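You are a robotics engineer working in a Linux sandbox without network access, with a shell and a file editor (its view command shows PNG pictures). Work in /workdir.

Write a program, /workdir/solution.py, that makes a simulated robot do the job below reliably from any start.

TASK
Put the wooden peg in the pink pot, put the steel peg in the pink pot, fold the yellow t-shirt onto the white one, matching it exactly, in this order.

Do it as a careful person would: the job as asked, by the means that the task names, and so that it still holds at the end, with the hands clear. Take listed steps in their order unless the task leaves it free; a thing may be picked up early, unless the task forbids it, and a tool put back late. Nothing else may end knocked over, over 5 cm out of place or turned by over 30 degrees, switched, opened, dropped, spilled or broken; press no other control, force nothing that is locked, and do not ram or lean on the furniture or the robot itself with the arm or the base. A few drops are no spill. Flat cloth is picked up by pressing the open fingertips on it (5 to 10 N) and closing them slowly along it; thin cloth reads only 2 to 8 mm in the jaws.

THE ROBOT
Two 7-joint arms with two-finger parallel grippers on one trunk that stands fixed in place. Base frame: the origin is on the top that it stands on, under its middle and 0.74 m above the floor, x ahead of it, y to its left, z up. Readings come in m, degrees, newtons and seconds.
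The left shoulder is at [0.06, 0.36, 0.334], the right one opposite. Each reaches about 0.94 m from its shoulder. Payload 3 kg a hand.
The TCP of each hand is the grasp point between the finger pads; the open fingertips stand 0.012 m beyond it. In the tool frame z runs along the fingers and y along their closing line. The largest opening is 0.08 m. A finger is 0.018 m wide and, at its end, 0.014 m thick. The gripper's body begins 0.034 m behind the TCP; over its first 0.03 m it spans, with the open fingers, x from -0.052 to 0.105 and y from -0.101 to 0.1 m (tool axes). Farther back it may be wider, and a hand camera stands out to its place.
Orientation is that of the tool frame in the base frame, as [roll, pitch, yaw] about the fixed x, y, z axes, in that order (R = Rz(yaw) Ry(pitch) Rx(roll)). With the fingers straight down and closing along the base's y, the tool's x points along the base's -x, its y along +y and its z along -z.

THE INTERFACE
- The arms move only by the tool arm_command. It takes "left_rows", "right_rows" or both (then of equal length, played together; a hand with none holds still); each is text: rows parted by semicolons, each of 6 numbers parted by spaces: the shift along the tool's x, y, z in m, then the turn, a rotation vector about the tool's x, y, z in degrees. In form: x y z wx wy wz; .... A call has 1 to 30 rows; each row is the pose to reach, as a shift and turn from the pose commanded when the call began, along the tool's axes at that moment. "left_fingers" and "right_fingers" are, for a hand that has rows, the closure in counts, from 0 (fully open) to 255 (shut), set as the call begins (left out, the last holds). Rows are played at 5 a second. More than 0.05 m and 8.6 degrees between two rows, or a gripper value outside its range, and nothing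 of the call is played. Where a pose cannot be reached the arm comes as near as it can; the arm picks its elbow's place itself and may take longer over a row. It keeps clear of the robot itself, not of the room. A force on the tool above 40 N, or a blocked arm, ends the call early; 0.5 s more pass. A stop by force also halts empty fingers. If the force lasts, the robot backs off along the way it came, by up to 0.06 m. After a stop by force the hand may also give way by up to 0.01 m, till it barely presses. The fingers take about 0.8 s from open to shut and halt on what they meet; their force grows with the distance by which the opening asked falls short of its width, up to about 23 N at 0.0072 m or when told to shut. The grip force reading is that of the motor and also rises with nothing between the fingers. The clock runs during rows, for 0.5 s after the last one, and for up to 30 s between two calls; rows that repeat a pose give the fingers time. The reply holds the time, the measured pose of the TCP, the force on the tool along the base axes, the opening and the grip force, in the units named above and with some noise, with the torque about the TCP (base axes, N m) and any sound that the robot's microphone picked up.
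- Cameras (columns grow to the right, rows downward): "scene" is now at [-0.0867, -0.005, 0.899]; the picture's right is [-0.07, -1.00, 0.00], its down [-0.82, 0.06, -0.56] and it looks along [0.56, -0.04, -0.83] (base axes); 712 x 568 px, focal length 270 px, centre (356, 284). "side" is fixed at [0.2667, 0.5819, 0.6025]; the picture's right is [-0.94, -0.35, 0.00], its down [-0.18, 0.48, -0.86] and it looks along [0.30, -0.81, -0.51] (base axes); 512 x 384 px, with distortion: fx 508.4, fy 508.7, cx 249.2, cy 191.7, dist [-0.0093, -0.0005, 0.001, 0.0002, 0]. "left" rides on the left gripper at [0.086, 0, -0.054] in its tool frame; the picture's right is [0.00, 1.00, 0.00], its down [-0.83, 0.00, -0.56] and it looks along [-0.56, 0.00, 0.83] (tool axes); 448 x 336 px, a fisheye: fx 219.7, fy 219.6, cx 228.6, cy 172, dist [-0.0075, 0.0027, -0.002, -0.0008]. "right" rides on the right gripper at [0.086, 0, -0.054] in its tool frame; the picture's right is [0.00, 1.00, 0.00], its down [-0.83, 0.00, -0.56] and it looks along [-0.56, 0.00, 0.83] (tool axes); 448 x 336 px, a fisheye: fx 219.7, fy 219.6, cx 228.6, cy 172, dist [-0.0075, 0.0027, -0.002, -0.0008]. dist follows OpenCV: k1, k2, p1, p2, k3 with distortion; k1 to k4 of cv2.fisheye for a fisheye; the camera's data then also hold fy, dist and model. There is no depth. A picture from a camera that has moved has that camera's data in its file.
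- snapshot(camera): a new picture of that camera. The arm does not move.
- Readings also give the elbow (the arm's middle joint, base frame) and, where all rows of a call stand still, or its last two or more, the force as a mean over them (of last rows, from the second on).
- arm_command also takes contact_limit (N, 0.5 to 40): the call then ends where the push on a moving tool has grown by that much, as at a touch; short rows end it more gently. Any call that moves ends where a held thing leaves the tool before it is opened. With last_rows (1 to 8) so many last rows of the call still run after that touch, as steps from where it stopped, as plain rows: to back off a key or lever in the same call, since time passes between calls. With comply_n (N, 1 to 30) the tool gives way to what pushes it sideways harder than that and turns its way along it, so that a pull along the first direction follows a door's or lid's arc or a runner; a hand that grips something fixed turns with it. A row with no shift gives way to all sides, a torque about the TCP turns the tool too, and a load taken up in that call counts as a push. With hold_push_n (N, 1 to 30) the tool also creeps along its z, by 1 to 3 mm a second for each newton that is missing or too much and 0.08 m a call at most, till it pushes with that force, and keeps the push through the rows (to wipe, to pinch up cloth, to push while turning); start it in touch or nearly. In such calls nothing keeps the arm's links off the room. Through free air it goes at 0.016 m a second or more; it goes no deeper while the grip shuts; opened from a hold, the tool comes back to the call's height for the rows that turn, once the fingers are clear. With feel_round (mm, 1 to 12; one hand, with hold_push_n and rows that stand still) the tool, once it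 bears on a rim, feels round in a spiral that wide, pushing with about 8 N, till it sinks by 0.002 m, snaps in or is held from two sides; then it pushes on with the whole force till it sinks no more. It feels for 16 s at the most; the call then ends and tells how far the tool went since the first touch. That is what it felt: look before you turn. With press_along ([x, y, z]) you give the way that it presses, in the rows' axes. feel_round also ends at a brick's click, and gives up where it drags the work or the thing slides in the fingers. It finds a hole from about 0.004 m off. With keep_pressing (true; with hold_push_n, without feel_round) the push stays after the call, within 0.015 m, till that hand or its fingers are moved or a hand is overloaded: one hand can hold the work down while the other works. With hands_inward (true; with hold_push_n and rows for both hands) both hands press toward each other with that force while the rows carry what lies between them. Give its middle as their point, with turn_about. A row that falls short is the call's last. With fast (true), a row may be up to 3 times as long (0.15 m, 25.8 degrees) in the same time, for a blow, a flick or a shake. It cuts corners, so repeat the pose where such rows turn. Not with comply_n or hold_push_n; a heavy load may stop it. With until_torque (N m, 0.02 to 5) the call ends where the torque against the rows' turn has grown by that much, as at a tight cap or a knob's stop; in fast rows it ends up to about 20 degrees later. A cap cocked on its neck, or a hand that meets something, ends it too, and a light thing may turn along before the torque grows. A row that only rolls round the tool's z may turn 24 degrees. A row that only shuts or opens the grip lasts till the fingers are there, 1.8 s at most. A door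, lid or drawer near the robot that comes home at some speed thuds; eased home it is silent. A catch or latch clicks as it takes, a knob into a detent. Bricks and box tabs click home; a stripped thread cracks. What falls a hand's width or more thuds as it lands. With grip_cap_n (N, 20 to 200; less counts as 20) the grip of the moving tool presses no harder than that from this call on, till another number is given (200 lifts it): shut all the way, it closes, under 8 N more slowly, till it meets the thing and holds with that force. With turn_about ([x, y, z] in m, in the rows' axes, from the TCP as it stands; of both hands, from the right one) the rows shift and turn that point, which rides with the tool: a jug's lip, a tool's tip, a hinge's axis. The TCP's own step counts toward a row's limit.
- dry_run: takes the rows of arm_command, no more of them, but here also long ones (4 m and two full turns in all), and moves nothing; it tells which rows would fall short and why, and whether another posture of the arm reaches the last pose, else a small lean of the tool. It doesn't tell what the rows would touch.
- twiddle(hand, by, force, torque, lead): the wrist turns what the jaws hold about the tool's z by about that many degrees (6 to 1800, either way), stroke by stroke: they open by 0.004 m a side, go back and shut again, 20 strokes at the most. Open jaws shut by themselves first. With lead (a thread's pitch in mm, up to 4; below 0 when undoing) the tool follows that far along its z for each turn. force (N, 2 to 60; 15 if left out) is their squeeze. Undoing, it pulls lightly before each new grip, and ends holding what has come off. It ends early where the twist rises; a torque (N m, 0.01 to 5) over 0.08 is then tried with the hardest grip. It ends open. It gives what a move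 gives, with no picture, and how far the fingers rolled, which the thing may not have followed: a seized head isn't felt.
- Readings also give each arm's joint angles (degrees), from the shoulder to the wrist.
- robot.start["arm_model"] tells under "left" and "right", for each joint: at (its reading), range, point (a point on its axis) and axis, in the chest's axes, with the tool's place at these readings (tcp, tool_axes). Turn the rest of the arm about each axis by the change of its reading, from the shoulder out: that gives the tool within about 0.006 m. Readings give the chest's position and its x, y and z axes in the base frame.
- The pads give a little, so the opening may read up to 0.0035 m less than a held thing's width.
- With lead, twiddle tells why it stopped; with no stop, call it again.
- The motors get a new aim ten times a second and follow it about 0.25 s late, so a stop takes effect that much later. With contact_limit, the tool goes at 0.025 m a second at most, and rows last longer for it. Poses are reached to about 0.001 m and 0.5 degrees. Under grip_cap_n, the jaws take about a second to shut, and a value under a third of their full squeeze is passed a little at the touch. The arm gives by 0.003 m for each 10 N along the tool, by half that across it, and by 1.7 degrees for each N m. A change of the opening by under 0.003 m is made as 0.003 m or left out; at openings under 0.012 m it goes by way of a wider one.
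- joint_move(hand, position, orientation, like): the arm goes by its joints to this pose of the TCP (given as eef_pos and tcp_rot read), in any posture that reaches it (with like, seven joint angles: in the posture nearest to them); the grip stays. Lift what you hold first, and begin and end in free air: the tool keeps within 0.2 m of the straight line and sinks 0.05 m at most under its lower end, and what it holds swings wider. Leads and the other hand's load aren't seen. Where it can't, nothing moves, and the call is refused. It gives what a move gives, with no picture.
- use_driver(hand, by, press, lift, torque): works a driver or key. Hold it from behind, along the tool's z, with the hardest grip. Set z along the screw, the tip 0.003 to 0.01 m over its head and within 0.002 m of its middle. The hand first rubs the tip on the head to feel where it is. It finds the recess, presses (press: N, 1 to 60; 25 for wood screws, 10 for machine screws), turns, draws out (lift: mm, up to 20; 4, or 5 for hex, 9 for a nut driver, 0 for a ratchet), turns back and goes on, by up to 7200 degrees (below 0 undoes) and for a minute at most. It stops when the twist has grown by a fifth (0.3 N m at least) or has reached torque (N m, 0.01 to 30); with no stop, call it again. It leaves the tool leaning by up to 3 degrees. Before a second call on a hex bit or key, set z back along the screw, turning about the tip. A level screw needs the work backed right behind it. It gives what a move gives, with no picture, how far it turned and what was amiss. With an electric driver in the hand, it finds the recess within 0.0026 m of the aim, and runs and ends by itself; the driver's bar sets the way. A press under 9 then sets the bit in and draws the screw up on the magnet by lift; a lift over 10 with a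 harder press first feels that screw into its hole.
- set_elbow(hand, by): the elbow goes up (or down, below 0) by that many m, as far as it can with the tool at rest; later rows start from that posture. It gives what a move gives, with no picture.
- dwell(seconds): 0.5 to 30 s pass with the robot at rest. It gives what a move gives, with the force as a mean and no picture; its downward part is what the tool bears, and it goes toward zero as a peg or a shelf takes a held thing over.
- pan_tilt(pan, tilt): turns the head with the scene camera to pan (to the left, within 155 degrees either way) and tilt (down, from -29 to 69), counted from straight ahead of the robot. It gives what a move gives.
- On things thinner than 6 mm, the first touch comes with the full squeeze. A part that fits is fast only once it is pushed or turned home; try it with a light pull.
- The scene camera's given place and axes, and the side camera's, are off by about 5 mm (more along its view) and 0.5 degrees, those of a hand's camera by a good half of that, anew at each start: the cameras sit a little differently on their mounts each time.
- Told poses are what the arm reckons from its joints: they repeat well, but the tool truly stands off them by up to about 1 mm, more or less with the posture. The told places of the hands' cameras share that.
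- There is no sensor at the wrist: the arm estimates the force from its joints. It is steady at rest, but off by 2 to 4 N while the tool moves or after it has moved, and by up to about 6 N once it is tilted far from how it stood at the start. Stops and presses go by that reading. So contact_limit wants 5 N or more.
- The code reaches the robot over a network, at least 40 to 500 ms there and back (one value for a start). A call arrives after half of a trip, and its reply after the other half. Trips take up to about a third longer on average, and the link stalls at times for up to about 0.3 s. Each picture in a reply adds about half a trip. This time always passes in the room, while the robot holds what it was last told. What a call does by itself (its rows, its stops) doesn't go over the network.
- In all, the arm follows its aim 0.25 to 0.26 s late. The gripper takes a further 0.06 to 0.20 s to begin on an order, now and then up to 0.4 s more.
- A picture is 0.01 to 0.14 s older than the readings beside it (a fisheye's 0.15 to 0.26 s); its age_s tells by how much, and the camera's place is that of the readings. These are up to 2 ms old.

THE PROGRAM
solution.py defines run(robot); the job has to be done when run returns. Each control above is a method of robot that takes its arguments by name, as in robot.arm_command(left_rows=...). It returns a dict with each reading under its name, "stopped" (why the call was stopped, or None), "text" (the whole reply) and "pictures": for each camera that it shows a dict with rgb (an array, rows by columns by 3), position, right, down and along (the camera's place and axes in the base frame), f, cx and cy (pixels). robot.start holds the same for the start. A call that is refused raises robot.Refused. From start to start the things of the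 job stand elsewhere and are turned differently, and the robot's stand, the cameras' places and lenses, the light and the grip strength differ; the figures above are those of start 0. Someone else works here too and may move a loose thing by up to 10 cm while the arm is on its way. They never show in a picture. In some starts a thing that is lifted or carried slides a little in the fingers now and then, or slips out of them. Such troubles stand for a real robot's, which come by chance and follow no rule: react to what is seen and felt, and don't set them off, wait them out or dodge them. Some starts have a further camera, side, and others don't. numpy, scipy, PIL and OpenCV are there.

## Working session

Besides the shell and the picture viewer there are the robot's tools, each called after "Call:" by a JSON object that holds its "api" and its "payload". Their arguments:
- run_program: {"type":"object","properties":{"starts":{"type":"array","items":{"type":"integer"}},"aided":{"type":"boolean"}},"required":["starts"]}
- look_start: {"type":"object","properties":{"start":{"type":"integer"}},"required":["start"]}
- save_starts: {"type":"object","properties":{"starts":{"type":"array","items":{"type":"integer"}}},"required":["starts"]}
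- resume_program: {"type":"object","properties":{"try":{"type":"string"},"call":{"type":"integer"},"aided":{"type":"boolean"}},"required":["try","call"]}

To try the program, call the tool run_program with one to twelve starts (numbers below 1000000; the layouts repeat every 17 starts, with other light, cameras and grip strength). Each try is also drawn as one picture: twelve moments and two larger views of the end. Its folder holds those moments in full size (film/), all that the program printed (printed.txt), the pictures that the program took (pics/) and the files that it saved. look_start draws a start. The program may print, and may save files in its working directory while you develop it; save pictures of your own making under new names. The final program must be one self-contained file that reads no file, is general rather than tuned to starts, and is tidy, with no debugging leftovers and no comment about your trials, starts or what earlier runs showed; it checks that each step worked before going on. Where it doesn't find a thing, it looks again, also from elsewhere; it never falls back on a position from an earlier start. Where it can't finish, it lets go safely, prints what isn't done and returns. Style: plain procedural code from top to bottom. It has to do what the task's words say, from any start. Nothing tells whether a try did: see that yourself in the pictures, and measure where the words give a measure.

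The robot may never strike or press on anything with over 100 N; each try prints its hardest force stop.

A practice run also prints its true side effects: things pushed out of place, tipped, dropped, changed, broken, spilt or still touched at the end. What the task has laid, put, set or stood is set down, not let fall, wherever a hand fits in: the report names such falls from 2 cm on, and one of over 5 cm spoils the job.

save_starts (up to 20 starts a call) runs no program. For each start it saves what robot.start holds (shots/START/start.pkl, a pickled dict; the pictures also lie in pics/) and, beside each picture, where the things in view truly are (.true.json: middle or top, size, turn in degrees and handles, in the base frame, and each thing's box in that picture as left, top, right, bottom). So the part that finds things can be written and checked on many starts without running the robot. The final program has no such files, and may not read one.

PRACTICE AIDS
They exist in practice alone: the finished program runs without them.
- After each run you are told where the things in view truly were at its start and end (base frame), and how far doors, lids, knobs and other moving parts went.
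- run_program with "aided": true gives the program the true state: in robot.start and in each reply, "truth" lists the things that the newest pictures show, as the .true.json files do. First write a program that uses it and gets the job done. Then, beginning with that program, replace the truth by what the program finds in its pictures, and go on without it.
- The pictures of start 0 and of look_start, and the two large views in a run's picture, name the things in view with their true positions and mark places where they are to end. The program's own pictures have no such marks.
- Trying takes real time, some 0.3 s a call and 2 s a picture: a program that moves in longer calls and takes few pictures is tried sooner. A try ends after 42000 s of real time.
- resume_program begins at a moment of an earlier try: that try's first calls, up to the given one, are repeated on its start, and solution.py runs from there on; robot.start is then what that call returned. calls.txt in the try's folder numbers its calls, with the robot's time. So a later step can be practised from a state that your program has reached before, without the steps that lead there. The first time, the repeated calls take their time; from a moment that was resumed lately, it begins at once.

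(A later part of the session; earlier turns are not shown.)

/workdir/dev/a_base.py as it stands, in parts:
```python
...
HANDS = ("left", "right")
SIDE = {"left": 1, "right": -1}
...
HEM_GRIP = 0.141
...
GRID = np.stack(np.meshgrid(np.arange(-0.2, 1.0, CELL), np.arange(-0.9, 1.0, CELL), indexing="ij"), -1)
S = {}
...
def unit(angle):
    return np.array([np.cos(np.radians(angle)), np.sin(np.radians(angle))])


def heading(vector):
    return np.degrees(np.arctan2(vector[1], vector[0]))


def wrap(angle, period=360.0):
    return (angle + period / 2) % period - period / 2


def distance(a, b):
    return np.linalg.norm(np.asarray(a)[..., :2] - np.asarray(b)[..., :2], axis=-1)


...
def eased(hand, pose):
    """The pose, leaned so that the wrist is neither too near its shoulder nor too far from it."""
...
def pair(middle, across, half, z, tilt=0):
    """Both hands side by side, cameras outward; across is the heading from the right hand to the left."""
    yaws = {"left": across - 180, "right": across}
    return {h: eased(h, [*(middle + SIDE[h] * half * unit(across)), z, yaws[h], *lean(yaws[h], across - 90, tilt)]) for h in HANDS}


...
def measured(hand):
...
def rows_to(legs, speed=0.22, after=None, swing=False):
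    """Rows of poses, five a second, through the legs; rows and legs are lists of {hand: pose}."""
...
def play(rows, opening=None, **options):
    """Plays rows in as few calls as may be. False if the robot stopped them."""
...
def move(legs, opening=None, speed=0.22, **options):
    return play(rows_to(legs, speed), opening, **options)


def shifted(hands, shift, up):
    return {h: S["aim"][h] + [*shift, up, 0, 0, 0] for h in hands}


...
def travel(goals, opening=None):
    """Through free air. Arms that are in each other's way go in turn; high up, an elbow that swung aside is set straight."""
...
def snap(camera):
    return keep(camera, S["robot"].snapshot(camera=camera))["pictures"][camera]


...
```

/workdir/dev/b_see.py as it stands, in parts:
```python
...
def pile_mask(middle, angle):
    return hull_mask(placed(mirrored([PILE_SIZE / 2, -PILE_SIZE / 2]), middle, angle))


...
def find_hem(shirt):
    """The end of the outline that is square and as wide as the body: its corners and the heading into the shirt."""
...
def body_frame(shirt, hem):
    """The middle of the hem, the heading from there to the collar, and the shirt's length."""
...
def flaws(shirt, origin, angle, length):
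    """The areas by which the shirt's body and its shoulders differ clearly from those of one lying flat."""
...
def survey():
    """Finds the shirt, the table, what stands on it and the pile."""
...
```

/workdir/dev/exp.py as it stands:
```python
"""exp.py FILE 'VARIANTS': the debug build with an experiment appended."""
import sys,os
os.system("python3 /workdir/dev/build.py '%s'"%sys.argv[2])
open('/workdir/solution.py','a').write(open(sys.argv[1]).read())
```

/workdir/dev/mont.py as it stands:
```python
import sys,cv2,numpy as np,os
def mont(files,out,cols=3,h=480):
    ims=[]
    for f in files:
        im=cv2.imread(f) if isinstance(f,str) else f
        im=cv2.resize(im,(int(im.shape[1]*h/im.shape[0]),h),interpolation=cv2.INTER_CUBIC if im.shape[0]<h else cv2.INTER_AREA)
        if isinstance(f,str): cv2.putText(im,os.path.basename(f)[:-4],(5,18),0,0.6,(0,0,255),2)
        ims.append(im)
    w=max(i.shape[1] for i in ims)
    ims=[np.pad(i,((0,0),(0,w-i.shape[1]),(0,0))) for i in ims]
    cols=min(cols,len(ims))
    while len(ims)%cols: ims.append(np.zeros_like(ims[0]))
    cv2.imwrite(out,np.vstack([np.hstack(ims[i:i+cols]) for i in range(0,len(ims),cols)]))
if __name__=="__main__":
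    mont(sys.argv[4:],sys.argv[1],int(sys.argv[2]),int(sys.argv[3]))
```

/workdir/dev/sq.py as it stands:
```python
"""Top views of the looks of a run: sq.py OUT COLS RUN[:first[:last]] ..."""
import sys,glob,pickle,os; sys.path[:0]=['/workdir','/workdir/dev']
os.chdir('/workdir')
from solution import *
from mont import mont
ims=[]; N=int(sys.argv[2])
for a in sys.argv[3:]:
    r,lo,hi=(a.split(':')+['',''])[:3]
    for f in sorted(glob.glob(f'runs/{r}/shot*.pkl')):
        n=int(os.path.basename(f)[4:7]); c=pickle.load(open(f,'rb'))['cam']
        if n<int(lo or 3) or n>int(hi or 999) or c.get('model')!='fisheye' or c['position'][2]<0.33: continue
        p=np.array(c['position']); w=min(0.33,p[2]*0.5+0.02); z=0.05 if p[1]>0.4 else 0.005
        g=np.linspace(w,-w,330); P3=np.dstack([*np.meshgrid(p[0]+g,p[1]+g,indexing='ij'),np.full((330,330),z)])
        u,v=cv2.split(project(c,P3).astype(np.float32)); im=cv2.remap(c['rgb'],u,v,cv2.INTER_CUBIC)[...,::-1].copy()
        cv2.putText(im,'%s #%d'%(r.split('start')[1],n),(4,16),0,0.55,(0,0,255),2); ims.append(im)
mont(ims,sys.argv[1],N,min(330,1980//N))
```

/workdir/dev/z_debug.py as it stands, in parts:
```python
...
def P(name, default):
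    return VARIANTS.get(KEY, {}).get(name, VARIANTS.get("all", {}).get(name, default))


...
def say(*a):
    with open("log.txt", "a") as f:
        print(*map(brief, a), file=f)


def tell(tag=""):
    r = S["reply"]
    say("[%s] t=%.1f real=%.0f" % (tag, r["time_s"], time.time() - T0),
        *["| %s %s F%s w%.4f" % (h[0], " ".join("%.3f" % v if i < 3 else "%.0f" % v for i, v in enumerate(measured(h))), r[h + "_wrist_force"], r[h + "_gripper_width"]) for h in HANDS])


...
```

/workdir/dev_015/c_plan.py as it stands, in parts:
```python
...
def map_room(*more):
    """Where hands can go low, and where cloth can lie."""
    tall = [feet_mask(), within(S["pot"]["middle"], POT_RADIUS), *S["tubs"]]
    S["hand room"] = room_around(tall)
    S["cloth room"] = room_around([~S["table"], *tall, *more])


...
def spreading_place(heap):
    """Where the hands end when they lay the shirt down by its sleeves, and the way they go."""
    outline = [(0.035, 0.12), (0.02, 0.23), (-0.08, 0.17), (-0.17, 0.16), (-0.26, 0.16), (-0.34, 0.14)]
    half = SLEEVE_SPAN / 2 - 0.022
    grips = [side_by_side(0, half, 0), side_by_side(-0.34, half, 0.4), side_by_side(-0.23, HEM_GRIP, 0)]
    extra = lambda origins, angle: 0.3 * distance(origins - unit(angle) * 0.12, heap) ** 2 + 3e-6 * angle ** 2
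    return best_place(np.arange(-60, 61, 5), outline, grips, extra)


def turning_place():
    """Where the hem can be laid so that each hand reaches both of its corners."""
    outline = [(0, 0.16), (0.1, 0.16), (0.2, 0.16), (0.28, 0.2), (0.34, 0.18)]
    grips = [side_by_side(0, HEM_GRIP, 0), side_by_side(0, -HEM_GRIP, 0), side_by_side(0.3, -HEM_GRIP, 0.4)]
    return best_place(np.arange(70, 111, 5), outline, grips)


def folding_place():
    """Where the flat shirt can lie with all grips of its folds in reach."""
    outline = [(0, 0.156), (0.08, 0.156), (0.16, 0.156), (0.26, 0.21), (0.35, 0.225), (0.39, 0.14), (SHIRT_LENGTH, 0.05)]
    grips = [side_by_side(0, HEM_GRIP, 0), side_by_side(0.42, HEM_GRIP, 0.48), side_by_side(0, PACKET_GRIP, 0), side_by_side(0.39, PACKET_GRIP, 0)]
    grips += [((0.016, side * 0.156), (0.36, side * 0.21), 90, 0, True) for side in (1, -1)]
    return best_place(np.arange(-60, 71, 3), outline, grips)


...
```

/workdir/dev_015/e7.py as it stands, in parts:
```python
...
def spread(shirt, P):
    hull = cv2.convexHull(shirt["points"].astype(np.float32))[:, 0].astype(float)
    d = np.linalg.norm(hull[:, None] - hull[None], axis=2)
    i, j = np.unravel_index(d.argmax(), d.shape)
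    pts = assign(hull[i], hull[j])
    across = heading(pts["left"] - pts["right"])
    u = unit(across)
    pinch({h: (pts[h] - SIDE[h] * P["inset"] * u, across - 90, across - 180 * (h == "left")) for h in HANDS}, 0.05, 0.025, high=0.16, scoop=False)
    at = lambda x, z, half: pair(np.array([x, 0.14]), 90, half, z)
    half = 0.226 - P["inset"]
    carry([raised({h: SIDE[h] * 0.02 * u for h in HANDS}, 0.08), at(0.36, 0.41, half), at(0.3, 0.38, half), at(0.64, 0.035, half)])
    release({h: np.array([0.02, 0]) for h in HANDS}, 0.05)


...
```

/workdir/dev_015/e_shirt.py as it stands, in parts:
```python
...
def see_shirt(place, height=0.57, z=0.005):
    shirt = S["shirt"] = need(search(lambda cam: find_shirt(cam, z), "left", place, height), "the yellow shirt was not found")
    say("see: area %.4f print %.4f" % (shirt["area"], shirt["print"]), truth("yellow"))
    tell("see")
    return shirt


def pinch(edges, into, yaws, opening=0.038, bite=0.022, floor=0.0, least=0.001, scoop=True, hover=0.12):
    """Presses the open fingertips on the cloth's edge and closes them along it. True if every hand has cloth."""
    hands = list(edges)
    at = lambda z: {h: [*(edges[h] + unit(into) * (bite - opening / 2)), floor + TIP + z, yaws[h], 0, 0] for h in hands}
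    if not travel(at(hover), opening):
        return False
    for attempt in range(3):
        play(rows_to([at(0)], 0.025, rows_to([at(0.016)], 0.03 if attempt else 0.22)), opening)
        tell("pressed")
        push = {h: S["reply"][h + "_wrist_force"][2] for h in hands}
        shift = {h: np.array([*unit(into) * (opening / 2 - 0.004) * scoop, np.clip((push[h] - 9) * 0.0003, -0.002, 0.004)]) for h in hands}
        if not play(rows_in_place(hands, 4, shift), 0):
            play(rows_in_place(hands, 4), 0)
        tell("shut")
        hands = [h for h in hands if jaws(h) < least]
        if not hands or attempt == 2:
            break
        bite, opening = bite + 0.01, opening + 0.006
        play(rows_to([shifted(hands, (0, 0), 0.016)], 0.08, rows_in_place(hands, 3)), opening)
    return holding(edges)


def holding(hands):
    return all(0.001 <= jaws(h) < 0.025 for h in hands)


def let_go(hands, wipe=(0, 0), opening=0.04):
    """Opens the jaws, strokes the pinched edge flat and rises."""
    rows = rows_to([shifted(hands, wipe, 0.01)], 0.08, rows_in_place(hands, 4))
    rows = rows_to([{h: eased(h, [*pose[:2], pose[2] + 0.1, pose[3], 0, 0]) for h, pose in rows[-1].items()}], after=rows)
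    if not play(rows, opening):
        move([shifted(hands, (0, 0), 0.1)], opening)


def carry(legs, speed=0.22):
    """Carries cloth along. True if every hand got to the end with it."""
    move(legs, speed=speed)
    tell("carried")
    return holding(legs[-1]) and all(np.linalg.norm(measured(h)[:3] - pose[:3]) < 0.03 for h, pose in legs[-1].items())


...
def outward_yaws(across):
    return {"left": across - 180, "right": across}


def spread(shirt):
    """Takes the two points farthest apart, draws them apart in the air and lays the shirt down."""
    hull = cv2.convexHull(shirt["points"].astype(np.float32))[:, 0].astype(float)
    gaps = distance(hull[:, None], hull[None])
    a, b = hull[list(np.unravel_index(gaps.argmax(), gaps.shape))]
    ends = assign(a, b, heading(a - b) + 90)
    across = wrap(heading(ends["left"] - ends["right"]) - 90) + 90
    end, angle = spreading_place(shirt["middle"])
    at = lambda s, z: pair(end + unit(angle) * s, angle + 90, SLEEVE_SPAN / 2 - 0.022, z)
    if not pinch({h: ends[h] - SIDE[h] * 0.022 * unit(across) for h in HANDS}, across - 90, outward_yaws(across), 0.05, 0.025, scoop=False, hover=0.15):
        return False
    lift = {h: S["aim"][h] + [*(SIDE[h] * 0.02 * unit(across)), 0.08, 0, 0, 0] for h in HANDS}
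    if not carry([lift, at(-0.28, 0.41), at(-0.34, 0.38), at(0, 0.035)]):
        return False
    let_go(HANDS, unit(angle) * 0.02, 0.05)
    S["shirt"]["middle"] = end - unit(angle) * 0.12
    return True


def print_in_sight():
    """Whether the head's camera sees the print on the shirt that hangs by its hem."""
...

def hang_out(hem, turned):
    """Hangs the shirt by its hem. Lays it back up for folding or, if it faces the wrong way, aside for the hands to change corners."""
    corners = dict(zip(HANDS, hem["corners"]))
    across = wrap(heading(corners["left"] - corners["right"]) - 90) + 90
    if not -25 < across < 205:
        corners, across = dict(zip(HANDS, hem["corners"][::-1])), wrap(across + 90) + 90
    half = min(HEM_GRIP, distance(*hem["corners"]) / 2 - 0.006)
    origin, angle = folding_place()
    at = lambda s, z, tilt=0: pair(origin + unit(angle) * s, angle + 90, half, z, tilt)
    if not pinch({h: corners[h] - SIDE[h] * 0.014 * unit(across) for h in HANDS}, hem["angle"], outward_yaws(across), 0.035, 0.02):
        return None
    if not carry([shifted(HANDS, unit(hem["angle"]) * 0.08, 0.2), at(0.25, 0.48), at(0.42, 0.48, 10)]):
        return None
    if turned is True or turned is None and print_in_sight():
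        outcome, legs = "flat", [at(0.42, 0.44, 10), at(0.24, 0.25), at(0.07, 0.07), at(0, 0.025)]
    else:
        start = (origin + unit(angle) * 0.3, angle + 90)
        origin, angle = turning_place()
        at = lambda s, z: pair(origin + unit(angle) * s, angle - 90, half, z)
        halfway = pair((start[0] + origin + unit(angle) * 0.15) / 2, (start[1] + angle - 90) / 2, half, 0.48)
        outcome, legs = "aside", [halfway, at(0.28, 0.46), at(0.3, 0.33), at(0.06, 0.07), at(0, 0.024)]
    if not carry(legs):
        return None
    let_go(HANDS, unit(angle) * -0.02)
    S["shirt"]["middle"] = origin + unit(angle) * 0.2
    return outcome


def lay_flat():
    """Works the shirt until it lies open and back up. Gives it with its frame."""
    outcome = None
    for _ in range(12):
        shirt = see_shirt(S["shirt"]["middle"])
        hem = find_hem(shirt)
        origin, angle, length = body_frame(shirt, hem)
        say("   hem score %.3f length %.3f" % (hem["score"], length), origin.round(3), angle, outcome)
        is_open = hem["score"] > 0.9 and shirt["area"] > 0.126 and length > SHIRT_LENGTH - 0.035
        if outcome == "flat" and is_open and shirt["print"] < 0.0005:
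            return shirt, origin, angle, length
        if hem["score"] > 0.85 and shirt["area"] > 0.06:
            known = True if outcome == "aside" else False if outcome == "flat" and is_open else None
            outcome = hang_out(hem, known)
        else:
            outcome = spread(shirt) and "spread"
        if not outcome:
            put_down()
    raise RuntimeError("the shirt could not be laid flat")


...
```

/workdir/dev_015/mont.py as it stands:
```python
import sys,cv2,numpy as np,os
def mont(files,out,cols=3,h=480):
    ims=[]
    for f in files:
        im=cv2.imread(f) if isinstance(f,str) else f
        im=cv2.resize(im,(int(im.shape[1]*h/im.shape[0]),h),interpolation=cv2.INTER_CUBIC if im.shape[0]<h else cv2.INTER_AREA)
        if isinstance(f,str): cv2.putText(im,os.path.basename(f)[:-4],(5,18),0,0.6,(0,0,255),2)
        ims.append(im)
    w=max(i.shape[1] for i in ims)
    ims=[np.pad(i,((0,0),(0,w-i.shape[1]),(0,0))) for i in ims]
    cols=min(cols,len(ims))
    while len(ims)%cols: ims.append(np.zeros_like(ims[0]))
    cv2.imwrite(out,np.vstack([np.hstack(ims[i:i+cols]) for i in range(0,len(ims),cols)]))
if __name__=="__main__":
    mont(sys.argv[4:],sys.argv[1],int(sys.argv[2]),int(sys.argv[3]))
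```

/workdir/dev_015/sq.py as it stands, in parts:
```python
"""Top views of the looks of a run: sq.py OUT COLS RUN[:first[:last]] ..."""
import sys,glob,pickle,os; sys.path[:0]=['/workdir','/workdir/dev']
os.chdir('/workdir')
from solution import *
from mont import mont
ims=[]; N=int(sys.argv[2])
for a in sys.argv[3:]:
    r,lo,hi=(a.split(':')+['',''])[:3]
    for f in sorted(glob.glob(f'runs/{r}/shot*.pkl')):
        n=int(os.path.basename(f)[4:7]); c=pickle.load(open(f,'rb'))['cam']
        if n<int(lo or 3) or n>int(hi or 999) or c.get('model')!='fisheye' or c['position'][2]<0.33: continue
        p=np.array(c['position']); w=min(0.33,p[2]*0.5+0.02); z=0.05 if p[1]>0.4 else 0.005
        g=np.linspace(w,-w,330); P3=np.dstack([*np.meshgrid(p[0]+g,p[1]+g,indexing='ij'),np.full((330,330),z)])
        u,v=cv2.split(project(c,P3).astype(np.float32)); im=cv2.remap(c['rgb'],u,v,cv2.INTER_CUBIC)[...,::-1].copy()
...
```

View /workdir/v/m.png

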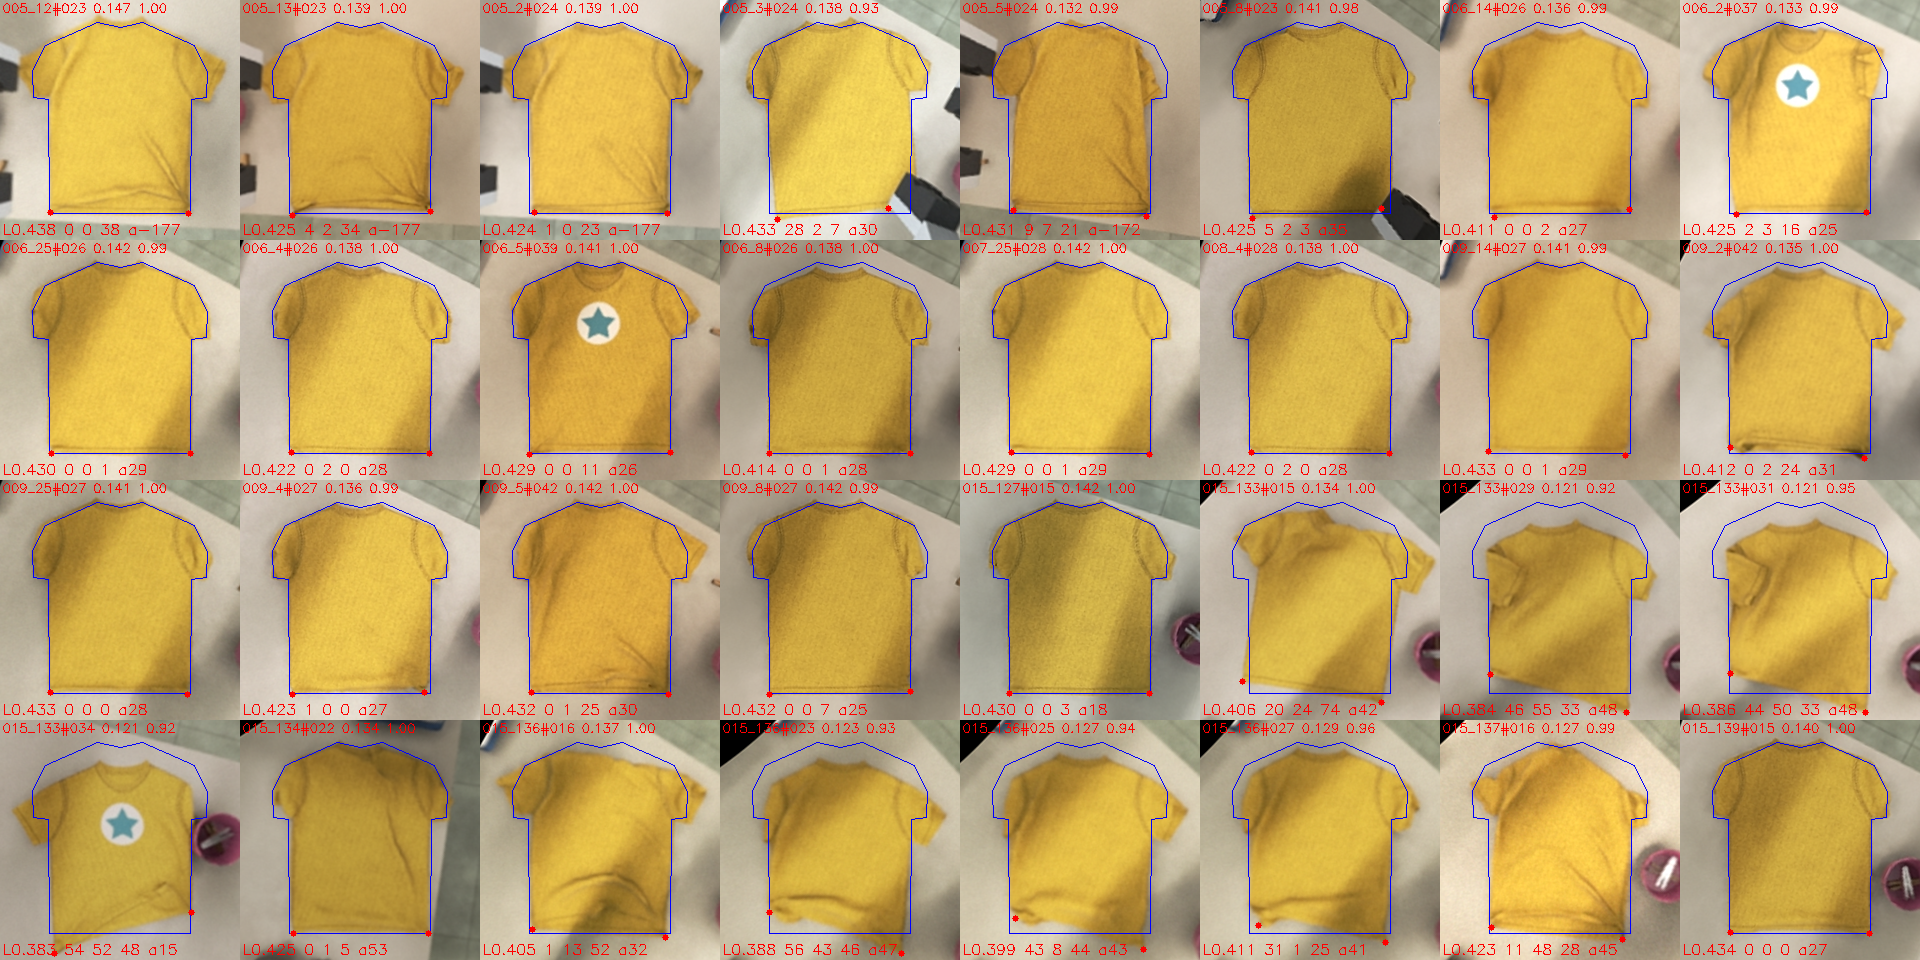

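```bash
cd /workdir; python3 - <<'E'
s=open('dev/e_shirt.py').read()
s=s.replace('''scoop=True, hover=0.12):''','''scoop=True):''')
s=s.replace('''    if not travel(at(hover), opening):
        return False
    for attempt in range(3):
        play(rows_to([at(0)], 0.025, rows_to([at(0.016)], 0.03 if attempt else 0.22)), opening)
''','''    apart = edges[hands[0]] - edges[hands[-1]]
    wider = unit(heading(apart)) * max(0, 0.14 - np.linalg.norm(apart) / 2) * (len(hands) - 1)
    if not travel({h: eased(h, pose + np.array([*wider * (1 if h == hands[0] else -1), 0, 0, 0, 0])) for h, pose in at(0.17).items()}, opening):
        return False
    for attempt in range(3):
        play(rows_to([at(0)], 0.025, rows_to([at(0.016)], 0.03) if attempt else rows_to([at(0.085), at(0.016)])), opening)
''')
s=s.replace(", scoop=False, hover=0.15)",", scoop=False)")
a=s.index("def hang_out("); b=s.index("def lay_flat(")
s=s[:a]+'''def shake(toward):
    """Shakes the hanging shirt out and lets it come to rest."""
    reach, up, hold, count = P("shake", SHAKE)
    play([shifted(HANDS, unit(toward) * reach * (-1) ** k, up * (-1) ** k) for k in range(count) for _ in range(hold)] + [shifted(HANDS, (0, 0), 0)] * 4, fast=True)
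    tell("shaken")
    return holding(HANDS)


SHAKE = (0.04, 0, 1, 6)


def hang_out(hem, turned):
    """Hangs the shirt by its hem. Lays it back up for folding or, if it faces the wrong way, aside for the hands to change corners."""
    corners = dict(zip(HANDS, hem["corners"]))
    across = wrap(heading(corners["left"] - corners["right"]) - 90) + 90
    if not -25 < across < 205:
        corners, across = dict(zip(HANDS, hem["corners"][::-1])), wrap(across + 90) + 90
    half = min(P("half", HEM_GRIP), distance(*hem["corners"]) / 2)
    origin, angle = folding_place()
    at = lambda s, z, tilt=0: pair(origin + unit(angle) * s, angle + 90, half, z, tilt)
    if not pinch({h: corners[h] - SIDE[h] * 0.014 * unit(across) for h in HANDS}, hem["angle"], outward_yaws(across), 0.035, 0.02):
        return None
    if not carry([shifted(HANDS, unit(hem["angle"]) * 0.08, 0.2), at(0.27, 0.5)]):
        return None
    snap("scene")  # DEBUG
    if P("tension", False) and turned:  # DEBUG
        for w in np.arange(0.137, 0.156, 0.003):  # DEBUG
            play(rows_to([pair(origin + unit(angle) * 0.27, angle + 90, w, 0.5)]) * 3); tell("half %.3f" % w)  # DEBUG
        snap("scene")  # DEBUG
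        move([at(0.27, 0.5)])  # DEBUG
    if not (shake(angle) and carry([at(0.42 + P("drag", 0), 0.48, 10)], 0.15)):
        return None
    snap("scene") if turned is not None else 0  # DEBUG
    if turned is True or turned is None and print_in_sight():
        outcome, legs = "flat", [at(0.42 + P("drag", 0), 0.44, 10), at(0.24, 0.25), at(0.07, 0.07), at(0, 0.025)]
    else:
        start = (origin + unit(angle) * 0.3, angle + 90)
        origin, angle = turning_place()
        at = lambda s, z: pair(origin + unit(angle) * s, angle - 90, half, z)
        halfway = pair((start[0] + origin + unit(angle) * 0.15) / 2, (start[1] + angle - 90) / 2, half, 0.48)
        outcome, legs = "aside", [halfway, at(0.28, 0.46), at(0.3, 0.33), at(0.06, 0.07), at(0, 0.024)]
        if P("pleat", True):
            legs = [halfway, at(0.3, 0.47), at(0.3, 0.43), at(0.11, 0.24), at(0.165, 0.185), at(0.05, 0.06), at(0, 0.024)]
    if not carry(legs):
        return None
    let_go(HANDS, unit(angle) * -0.02)
    S["shirt"]["middle"] = origin + unit(angle) * 0.2
    return outcome


'''+s[b:]
open('dev/e_shirt.py','w').write(s)
E
cat > dev/x1.py <<'E'


def run(robot):
    S.update(robot=robot, reply=robot.start, moving=[], away=None, table=np.ones(GRID.shape[:2], bool))
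    S["aim"] = {hand: measured(hand) for hand in HANDS}
    cams = survey()
    S["pot"] = next(filter(None, map(find_pot, cams)), None) or {"middle": np.array([0.5, -0.22])}
    map_room(pile_mask(S["pile"]["middle"], S["pile"]["angle"]))
    say("in pot?")
    spread(see_shirt(S["shirt"]["middle"]))
    outcome = None
    for k in range(P("rounds", 3) + 1):
        shirt = see_shirt(S["shirt"]["middle"])
        hem = find_hem(shirt)
        frame = body_frame(shirt, hem)
        say("   hem %.3f" % hem["score"], hem["angle"], frame, np.array(flaws(shirt, *frame)) * 1e4, outcome)
        if k < P("rounds", 3):
            outcome = hang_out(hem, True if outcome else None)
            if not outcome:
                return
E
python3 dev/exp.py dev/x1.py '{1:{"shake":(0,0,1,4),"tension":True}, 2:{"shake":(0.045,0,1,6)}, 5:{"shake":(0,0.045,1,6),"half":0.145}, 9:{"shake":(0.06,0,2,4),"pleat":False}, 12:{"shake":(0.07,0,1,6),"half":0.145,"pleat":False}, 13:{"shake":(0.05,0.04,1,6),"half":0.145,"drag":0.03}}'
cat > dev/t15.py <<'E'
"""Smoke test of an experiment on the fake robot."""
import sys; src=open('/workdir/dev/t11.py').read(); exec(src)
E
python3 - <<'E'
s=open('/workdir/dev/fake.py').read()
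if 'joint_move' not in s:
    s+='''    def joint_move(s,hand,position,orientation,like):
        s.p[hand]=np.array(position); s.R[hand]=Rot.from_euler('xyz',orientation,degrees=True)
        s.r[hand+'_eef_pos']=position; s.r[hand+'_tcp_rot']=orientation; s.r[hand+'_joint angles']=like
        return dict(s.r,stopped=None,text='')
'''
open('/workdir/dev/fake.py','w').write(s)
E
python3 dev/t11.py 009_start2 010_start104 2 2>&1 | tail -22 | cut -c1-900
```

```text
in pot?
see: area 0.0278 print 0.0000 None
   place [0.640 0.160] -10 cost 0.0029
see: area 0.0783 print 0.0000 None
   hem 0.976 6 [[0.418 0.159] -0.572 0.254] [33 255 74] None
   place [0.270 -0.050] 27 cost 0.0099
   print pixels 33
see: area 0.1034 print 0.0000 None
   hem 0.988 89 [[0.466 -0.0028] 89 0.321] [0.000 213 24] flat
   place [0.270 -0.050] 27 cost 0.0099
see: area 0.1348 print 0.0000 None
   hem 0.998 26 [[0.253 -0.013] 31 0.412] [0.440 2.400 24] flat
   place [0.270 -0.050] 27 cost 0.0099
see: area 0.1095 print 0.0000 None
   hem 0.916 -170 [[0.606 0.107] -165 0.407] [79 57 58] flat
98.59999999999997 20 [(76.8, 'left', [0.19, 0.12, 0.15], -2, np.float64(0.32)), (76.8, 'left', [0.19, 0.12, 0.13], -2, np.float64(0.3)), (76.8, 'left', [0.19, 0.12, 0.1], -2, np.float64(0.28)), (76.8, 'left', [0.19, 0.12, 0.06], -2, np.float64(0.28)), (76.8, 'left', [0.19, 0.12, 0.03], -2, np.float64(0.28)), (76.8, 'left', [0.19, 0.12, 0.02], -2, np.float64(0.28)), (76.8, 'left', [0.19, 0.12, 0.02], -2, np.float64(0.28)), (76.8, 'left', [0.19, 0.12, 0.02], -2, np.float64(0.28)), (76.8, 'left', [0.19, 0.12, 0.01], -2, np.float64(0.28)), (79.4, 'left', [0.2, 0.12, 0.01], -4, np.float64(0.28)), (79.4, 'left', [0.2, 0.12, 0.01], -5, np.float64(0.28)), (79.4, 'left', [0.2, 0.12, 0.01], -5, np.float64(0.28)), (79.4, 'left',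 [0.2, 0.12, 0.01], -5, np.float64(0.28)), (81.0, 'left', [0.22, 0.13, 0.05], -8, np.float64(0.28)), (81.0, 'left', [0.23, 0.14, 0.09], -11, np.float64(0.28)), (81.0, 'left'
```

```bash
cd /workdir; sed -i 's/outline = \[(0.035, 0.12), (0.02, 0.23), (-0.08, 0.17)/outline = [(0.05, 0.21), (0.02, 0.23), (-0.08, 0.17)/' dev/c_plan.py
python3 dev/exp.py dev/x1.py '{1:{"shake":(0,0,1,4),"tension":True}, 2:{"shake":(0.045,0,1,6)}, 5:{"shake":(0,0.045,1,6),"half":0.145}, 9:{"shake":(0.06,0,2,4),"pleat":False}, 12:{"shake":(0.07,0,1,6),"half":0.145,"pleat":False}, 13:{"shake":(0.05,0.04,1,6),"half":0.145,"drag":0.03}}'; python3 dev/t11.py 009_start2 010_start104 2 2>&1 | head -3
```

```text
in pot?
see: area 0.0278 print 0.0000 None
   place [0.630 0.190] -5 cost 0.0037
```

Call:
{"api": "run_program", "payload": {"starts": [1,2,5,9,12,13], "aided": true}}

```text
start 1: the program ran to its end; ended at 149 s after 73 calls; force stops 1, the hardest at 60 N; side effects: none; picture: runs/017_start1/film.png
truly, at the start (base frame, m): wooden peg middle [0.646, -0.149, 0.008], turned -71.0 degrees; pink pot middle [0.513, -0.149, 0.025], turned -68.0 degrees; steel peg middle [0.614, -0.293, 0.008], turned 85.0 degrees; yellow t-shirt middle [0.523, 0.179, 0.032], its own corners (two of the hem, then the upper outer ends) [[0.444, 0.175, 0.001], [0.516, 0.183, 0.001], [0.572, 0.081, 0.001], [0.468, 0.256, 0.001]], the middle of its top edge [0.607, 0.157, 0.005], 20% lying open
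truly, at the end (base frame, m): wooden peg middle [0.646, -0.149, 0.008], turned -71.0 degrees; pink pot middle [0.513, -0.149, 0.025], turned -68.0 degrees; steel peg middle [0.614, -0.293, 0.008], turned 85.0 degrees; yellow t-shirt middle [0.421, 0.062, 0.005], its own corners (two of the hem, then the upper outer ends) [[0.353, -0.198, 0.022], [0.15, 0.035, 0.015], [0.369, 0.237, 0.008], [0.587, -0.018, 0.009]], the middle of its top edge [0.575, 0.19, 0.003], 94% lying open

start 2: the program ran to its end; ended at 136 s after 53 calls; force stops 0; side effects: none; picture: runs/017_start2/film.png
truly, at the start (base frame, m): wooden peg middle [0.631, -0.171, 0.008], turned -175.0 degrees; pink pot middle [0.473, -0.267, 0.025], turned 109.0 degrees; steel peg middle [0.615, -0.311, 0.008], turned -99.0 degrees; yellow t-shirt middle [0.523, 0.179, 0.032], its own corners (two of the hem, then the upper outer ends) [[0.444, 0.175, 0.001], [0.516, 0.183, 0.001], [0.572, 0.081, 0.001], [0.468, 0.256, 0.001]], the middle of its top edge [0.607, 0.157, 0.005], 20% lying open
truly, at the end (base frame, m): wooden peg middle [0.631, -0.171, 0.008], turned -175.0 degrees; pink pot middle [0.473, -0.267, 0.025], turned 109.0 degrees; steel peg middle [0.615, -0.311, 0.008], turned -99.0 degrees; yellow t-shirt middle [0.458, 0.046, 0.004], its own corners (two of the hem, then the upper outer ends) [[0.317, -0.19, 0.01], [0.195, 0.09, 0.015], [0.484, 0.237, 0.007], [0.603, -0.072, 0.002]], the middle of its top edge [0.64, 0.129, 0.002], 95% lying open

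start 5: the program ran to its end; ended at 150 s after 58 calls; force stops 1, the hardest at 46 N; side effects: none; picture: runs/017_start5/film.png
truly, at the start (base frame, m): wooden peg middle [0.612, -0.142, 0.008], turned 103.0 degrees; pink pot middle [0.467, -0.243, 0.025], turned -39.0 degrees; steel peg middle [0.609, -0.268, 0.008], turned 94.0 degrees; yellow t-shirt middle [0.523, 0.179, 0.032], its own corners (two of the hem, then the upper outer ends) [[0.444, 0.175, 0.001], [0.516, 0.183, 0.001], [0.572, 0.081, 0.001], [0.468, 0.256, 0.001]], the middle of its top edge [0.607, 0.157, 0.005], 20% lying open
truly, at the end (base frame, m): wooden peg middle [0.583, -0.163, 0.008], turned 162.0 degrees; pink pot middle [0.467, -0.243, 0.025], turned -39.0 degrees; steel peg middle [0.609, -0.268, 0.008], turned 94.0 degrees; yellow t-shirt middle [0.476, 0.009, 0.005], its own corners (two of the hem, then the upper outer ends) [[0.305, -0.201, 0.007], [0.216, 0.089, 0.014], [0.504, 0.194, 0.008], [0.604, -0.133, 0.007]], the middle of its top edge [0.67, 0.069, 0.004], 94% lying open

start 9: the program ran to its end; ended at 157 s after 56 calls; force stops 0; side effects: none; picture: runs/017_start9/film.png
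truly, at the start (base frame, m): wooden peg middle [0.645, -0.162, 0.008], turned 172.0 degrees; pink pot middle [0.471, -0.222, 0.025], turned 69.0 degrees; steel peg middle [0.631, -0.299, 0.008], turned -157.0 degrees; yellow t-shirt middle [0.523, 0.179, 0.032], its own corners (two of the hem, then the upper outer ends) [[0.444, 0.175, 0.001], [0.516, 0.183, 0.001], [0.572, 0.081, 0.001], [0.468, 0.256, 0.001]], the middle of its top edge [0.607, 0.157, 0.005], 20% lying open
truly, at the end (base frame, m): wooden peg middle [0.645, -0.162, 0.008], turned 172.0 degrees; pink pot middle [0.471, -0.222, 0.025], turned 69.0 degrees; steel peg middle [0.631, -0.299, 0.008], turned -157.0 degrees; yellow t-shirt middle [0.454, 0.035, 0.004], its own corners (two of the hem, then the upper outer ends) [[0.325, -0.21, 0.007], [0.181, 0.07, 0.012], [0.442, 0.227, 0.008], [0.612, -0.069, 0.007]], the middle of its top edge [0.632, 0.129, 0.003], 96% lying open

start 12: the program ran to its end; ended at 141 s after 58 calls; force stops 0; side effects: none; picture: runs/017_start12/film.png
truly, at the start (base frame, m): wooden peg middle [0.608, -0.166, 0.008], turned 148.0 degrees; pink pot middle [0.485, -0.224, 0.025], turned 111.0 degrees; steel peg middle [0.617, -0.29, 0.008], turned 46.0 degrees; yellow t-shirt middle [0.523, 0.179, 0.032], its own corners (two of the hem, then the upper outer ends) [[0.444, 0.175, 0.001], [0.516, 0.183, 0.001], [0.572, 0.081, 0.001], [0.468, 0.256, 0.001]], the middle of its top edge [0.607, 0.157, 0.005], 20% lying open
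truly, at the end (base frame, m): wooden peg middle [0.608, -0.166, 0.008], turned 148.0 degrees; pink pot middle [0.485, -0.224, 0.025], turned 111.0 degrees; steel peg middle [0.617, -0.29, 0.008], turned 46.0 degrees; yellow t-shirt middle [0.456, 0.035, 0.005], its own corners (two of the hem, then the upper outer ends) [[0.345, -0.204, 0.023], [0.188, 0.05, 0.007], [0.445, 0.216, 0.007], [0.601, -0.056, 0.008]], the middle of its top edge [0.633, 0.134, 0.011], 92% lying open

start 13: the program ran to its end; ended at 151 s after 55 calls; force stops 1, the hardest at 49 N; side effects: none; picture: runs/017_start13/film.png
truly, at the start (base frame, m): wooden peg middle [0.607, -0.152, 0.008], turned 179.0 degrees; pink pot middle [0.476, -0.206, 0.025], turned 101.0 degrees; steel peg middle [0.65, -0.306, 0.008], turned 108.0 degrees; yellow t-shirt middle [0.523, 0.179, 0.032], its own corners (two of the hem, then the upper outer ends) [[0.444, 0.175, 0.001], [0.516, 0.183, 0.001], [0.572, 0.081, 0.001], [0.468, 0.256, 0.001]], the middle of its top edge [0.607, 0.157, 0.005], 20% lying open
truly, at the end (base frame, m): wooden peg middle [0.607, -0.152, 0.008], turned -179.0 degrees; pink pot middle [0.476, -0.206, 0.025], turned 101.0 degrees; steel peg middle [0.65, -0.306, 0.008], turned 108.0 degrees; yellow t-shirt middle [0.465, 0.05, 0.005], its own corners (two of the hem, then the upper outer ends) [[0.346, -0.191, 0.015], [0.197, 0.074, 0.01], [0.465, 0.229, 0.007], [0.605, -0.057, 0.01]], the middle of its top edge [0.645, 0.143, 0.004], 94% lying open
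```

```bash
cd /workdir; python3 dev/sq.py v/m.png 8 017_start1:4 017_start2:4 017_start5:4 017_start9:4 017_start12:4 017_start13:4; for k in 1 2 5 9 12 13; do echo == $k; grep -E "hem |resync|refused|half|unwind" runs/017_start$k/log.txt | sed 's/ real=[0-9]*//' | cut -c1-190; done
```

```text
== 1
   hem 0.988 -1.146 [[0.403 0.280] -26 0.277] [120 242 55] None
   unwind left [28 -23 -34 164 -20 38 -79] [-0.900 -20 -0.900 165 -0.600 36 -92]
   unwind left [136 -43 -65 100 -46 119 -20] [-14 -14 49 105 -7 96 -57]
   hem 0.984 95 [[0.448 -0.048] 91 0.343] [12 154 33] aside
   unwind left [-11 10 68 139 -15 39 74] [59 4 -0.700 139 0.100 38 63]
#8[half 0.137] t=88.0 | l 0.383 0.206 0.500 -51 -0 0 F[-0.5, 0.4, 1.0] w0.0026 | r 0.556 -0.007 0.500 129 -0 0 F[-0.9, -0.2, 1.9] w0.0022
[half 0.140] t=89.2 | l 0.382 0.209 0.500 -51 -0 0 F[1.5, -0.2, 0.5] w0.0026 | r 0.558 -0.009 0.500 129 -0 0 F[-0.7, 0.2, 1.4] w0.0022
[half 0.143] t=90.4 | l 0.380 0.211 0.500 -51 -0 0 F[1.7, -2.0, 0.4] w0.0026 | r 0.560 -0.011 0.500 129 0 0 F[-0.4, 1.1, 1.3] w0.0022
[half 0.146] t=91.6 | l 0.378 0.213 0.500 -51 -0 0 F[1.1, -1.3, 0.3] w0.0026 | r 0.562 -0.013 0.499 129 0 0 F[-1.1, 1.6, 1.6] w0.0022
[half 0.149] t=92.8 | l 0.377 0.215 0.500 -51 -0 0 F[1.8, -0.9, 0.0] w0.0026 | r 0.564 -0.015 0.500 129 0 0 F[-1.5, 1.7, 0.4] w0.0022
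[half 0.152] t=94.0 | l 0.374 0.218 0.499 -51 -0 0 F[3.5, -2.5, -0.5] w0.0026 | r 0.565 -0.018 0.500 129 0 0 F[-2.4, 1.5, 0.6] w0.0022
[half 0.155] t=95.2 | l 0.372 0.220 0.501 -51 -1 -0 F[3.2, -2.4, 0.2] w0.0026 | r 0.567 -0.020 0.500 129 0 0 F[-3.0, 2.2, 1.1] w0.0022
   unwind left [87 2.100 -36 92 -12 103 -41] [60 1.900 -9 92 -13 103 -40]
   hem 1.001 40 [[0.249 -0.074] 40 0.429] [0.000 0.320 0.440] flat
   resync left [0.0010 -0.0010 0.005 -0.149 0.300 0.300] stopped in row 4 (left hand): the force on the tool passed its limit at 60 N (the readings are from after the stop); the commanded po
   resync right [0.000 0.0020 0.0030 -0.049 -0.000 -0.100] stopped in row 4 (left hand): the force on the tool passed its limit at 60 N (the readings are from after the stop); the commanded 
#12[half 0.137] t=127.4 | l 0.384 0.207 0.497 -51 -0 -0 F[0.0, 0.7, -0.4] w0.0026 | r 0.556 -0.006 0.499 129 -0 0 F[1.1, -1.6, 1.2] w0.0027
[half 0.140] t=128.6 | l 0.382 0.209 0.497 -51 -0 -0 F[0.8, -0.9, 1.5] w0.0026 | r 0.558 -0.009 0.499 129 -0 0 F[0.2, -0.8, 0.7] w0.0027
[half 0.143] t=129.8 | l 0.381 0.211 0.498 -51 -0 -0 F[0.8, -1.6, 0.7] w0.0026 | r 0.560 -0.011 0.499 129 -0 0 F[-1.5, -0.3, 1.1] w0.0027
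[half 0.146] t=131.0 | l 0.378 0.214 0.498 -51 -0 -0 F[1.0, -2.5, 0.7] w0.0026 | r 0.562 -0.013 0.499 129 -0 0 F[-1.7, 0.1, 1.0] w0.0027
[half 0.149] t=132.2 | l 0.377 0.216 0.497 -51 -0 -0 F[2.6, -1.8, 0.8] w0.0026 | r 0.564 -0.016 0.499 129 -0 0 F[-1.1, 1.0, 1.3] w0.0027
[half 0.152] t=133.4 | l 0.375 0.218 0.498 -51 -0 -0 F[2.5, -1.7, -0.4] w0.0026 | r 0.566 -0.018 0.499 129 -0 0 F[-1.2, 1.7, 2.2] w0.0027
[half 0.155] t=134.6 | l 0.373 0.221 0.498 -51 -0 -0 F[2.9, -3.2, -1.3] w0.0026 | r 0.567 -0.020 0.498 129 -0 0 F[-2.0, 2.7, 1.9] w0.0027
   hem 0.997 40 [[0.248 -0.074] 38 0.427] [0.000 0.120 0.040] flat
== 2
   hem 0.985 -9 [[0.395 0.232] -14 0.251] [24 255 80] None
   unwind left [34 -21 -38 162 -22 36 -83] [1.400 -17 -1.100 163 -0.600 34 -98]
   unwind left [135 -43 -63 102 -45 118 -19] [-13 -16 48 106 -6 96 -58]
   hem 0.989 99 [[0.443 -0.064] 95 0.352] [14 131 43] aside
   unwind left [-1.500 14 61 135 -19 40 83] [55 7 5 135 -1.000 39 70]
   hem 0.995 25 [[0.254 -0.050] 25 0.422] [0.000 0.200 0.440] flat
   hem 0.997 24 [[0.253 -0.043] 24 0.424] [0.000 0.000 1.360] flat
== 5
   hem 0.983 -13 [[0.389 0.244] -13 0.263] [16 254 81] None
   unwind left [31 -20 -37 162 -20 36 -91] [-1.600 -16 -1.100 162 -0.500 34 -105]
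   unwind left [135 -44 -63 102 -45 119 -19] [-14 -16 48 106 -5 96 -58]
   hem 0.992 94 [[0.444 -0.052] 96 0.349] [5 140 33] aside
   unwind left [-44 -14 105 139 21 40 49] [55 3 5 140 -0.200 37 64]
   hem 0.997 19 [[0.260 -0.050] 19 0.432] [0.000 0.120 1.280] flat
   resync left [-0.011 -0.0040 0.005 0.287 0.200 0.700] stopped in row 1 (left hand): the force on the tool passed its limit at 46 N (the readings are from after the stop); the commanded pos
   resync right [-0.011 -0.0030 0.0040 -0.013 0.100 -0.600] stopped in row 1 (left hand): the force on the tool passed its limit at 46 N (the readings are from after the stop); the commanded
   unwind left [82 20 -42 73 -1.900 106 -50] [80 19 -39 73 -4 106 -49]
   hem 1.002 17 [[0.253 -0.056] 16 0.435] [0.000 1.040 0.080] flat
== 9
   hem 0.981 -7 [[0.410 0.259] -26 0.266] [108 251 60] None
   unwind right [21 15 33 126 -12 42 -21] [49 12 5 127 -1.100 41 -29]
   unwind left [135 -42 -64 102 -45 118 -20] [-13 -16 48 106 -6 96 -58]
   hem 0.994 97 [[0.459 -0.062] 99 0.366] [2.120 96 36] aside
   resync left [0.016 0.017 0.034 -10 -2.375 -0.200] None [left hand out of reach, approached as far as the arm can: row 19 (row 19: the arm would meet the other arm; short by 0.009 m and 2.
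   resync right [-0.006 -0.027 0.010 -15 -0.100 -0.100] None [left hand out of reach, approached as far as the arm can: row 19 (row 19: the arm would meet the other arm; short by 0.009 m and
   resync left [0.031 0.033 0.065 -21 -4 0.000] None [left hand out of reach, approached as far as the arm can: row 1 (row 1: the arm would meet the other arm; short by 0.011 m and 3.0 degre
   resync right [-0.008 -0.056 0.019 -31 0.100 0.100] None [left hand out of reach, approached as far as the arm can: row 1 (row 1: the arm would meet the other arm; short by 0.011 m and 3.0
   refused right [0.594 -0.042 0.182 187 0.000 0.000] it found no way there; nothing moved
   unwind left [-17 -2.900 71 132 7 52 35] [53 6 6 136 -0.900 38 67]
   hem 1.000 27 [[0.254 -0.057] 27 0.423] [0.000 0.360 22] flat
   resync left [-0.0020 -0.0020 0.0040 -0.000 -0.200 0.400] None [left joints allow a turn about the tool's z of: [230.0, -160.0]]
   resync right [-0.0030 -0.000 0.0040 0.100 -0.100 -0.400] None [left joints allow a turn about the tool's z of: [230.0, -160.0]]
   unwind left [88 13 -44 82 -6 104 -47] [88 13 -44 82 -6 104 -47]
   hem 1.000 27 [[0.256 -0.064] 27 0.429] [0.000 0.000 1.080] flat
== 12
   hem 0.982 -1.717 [[0.410 0.265] -23 0.271] [114 250 56] None
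   unwind right [20 16 32 125 -13 42 -27] [47 14 5 125 -1.800 41 -35]
   unwind left [28 -21 -32 164 -19 36 -78] [0.800 -18 -1.000 164 -0.500 34 -92]
   unwind left [86 -14 -38 106 -22 101 -41] [-13 -17 48 106 -5 96 -58]
   hem 0.990 99 [[0.446 -0.063] 95 0.363] [0.120 81 17] aside
   resync left [0.020 0.024 0.044 -14 -2.880 -0.000] None [left hand out of reach, approached as far as the arm can: row 19 (row 19: the arm would meet the other arm; short by 0.009 m and 2.
   resync right [-0.008 -0.039 0.013 -22 0.200 -0.000] None [left hand out of reach, approached as far as the arm can: row 19 (row 19: the arm would meet the other arm; short by 0.009 m and 
   resync left [0.036 0.040 0.074 -24 -5 0.100] None [left hand out of reach, approached as far as the arm can: row 1 (row 1: the arm would meet the other arm; short by 0.01 m and 3.0 degree
   resync right [-0.010 -0.068 0.023 -37 0.100 0.100] None [left hand out of reach, approached as far as the arm can: row 1 (row 1: the arm would meet the other arm; short by 0.01 m and 3.0 
   refused right [0.595 -0.038 0.182 189 0.000 0.000] it found no way there; nothing moved
   unwind left [-18 -4 70 131 8 54 32] [53 7 6 135 -1.000 39 69]
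   hem 0.988 31 [[0.258 -0.063] 28 0.430] [2.480 1.080 3] flat
   unwind right [-4 -26 40 164 24 44 -107] [32 -21 0.000 165 0.100 41 -89]
   unwind left [92 13 -48 83 -6 103 -46] [91 12 -46 83 -6 103 -46]
   hem 0.993 29 [[0.257 -0.069] 28 0.435] [0.000 0.160 0.240] flat
== 13
   hem 0.978 -0.773 [[0.326 0.230] -13 0.279] [34 254 44] None
   unwind right [19 8 39 136 -8 38 -26] [62 6 -4 136 0.300 39 -31]
   unwind left [33 -25 -34 163 -15 61 -76] [3.000 -22 -0.900 164 -0.500 59 -88]
   resync left [-0.022 0.209 0.381 14 -0.100 0.200] None [right hand out of reach, approached as far as the arm can: row 15 (row 15: the arm would meet the other arm; short by 0.014 m and 3.
   resync right [0.022 0.139 0.381 17 0.300 0.200] None [right hand out of reach, approached as far as the arm can: row 15 (row 15: the arm would meet the other arm; short by 0.014 m and 3.0
   hem 0.971 98 [[0.430 -0.047] 91 0.271] [22 253 60] aside
   unwind left [79 10 -32 84 -9 104 -45] [79 10 -32 84 -9 104 -45]
   hem 0.987 27 [[0.243 -0.063] 28 0.438] [1.000 2.080 17] flat
   resync left [-0.011 -0.006 0.005 0.129 0.200 0.500] stopped in row 1 (left hand): the force on the tool passed its limit at 49 N (the readings are from after the stop); the commanded pose
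   resync right [-0.014 -0.008 0.005 0.029 -0.200 0.100] stopped in row 1 (left hand): the force on the tool passed its limit at 49 N (the readings are from after the stop); the commanded po
   unwind left [92 12 -49 84 -6 103 -48] [89 11 -44 84 -7 103 -46]
   hem 0.997 28 [[0.258 -0.052] 28 0.436] [0.000 0.000 2.520] flat
```

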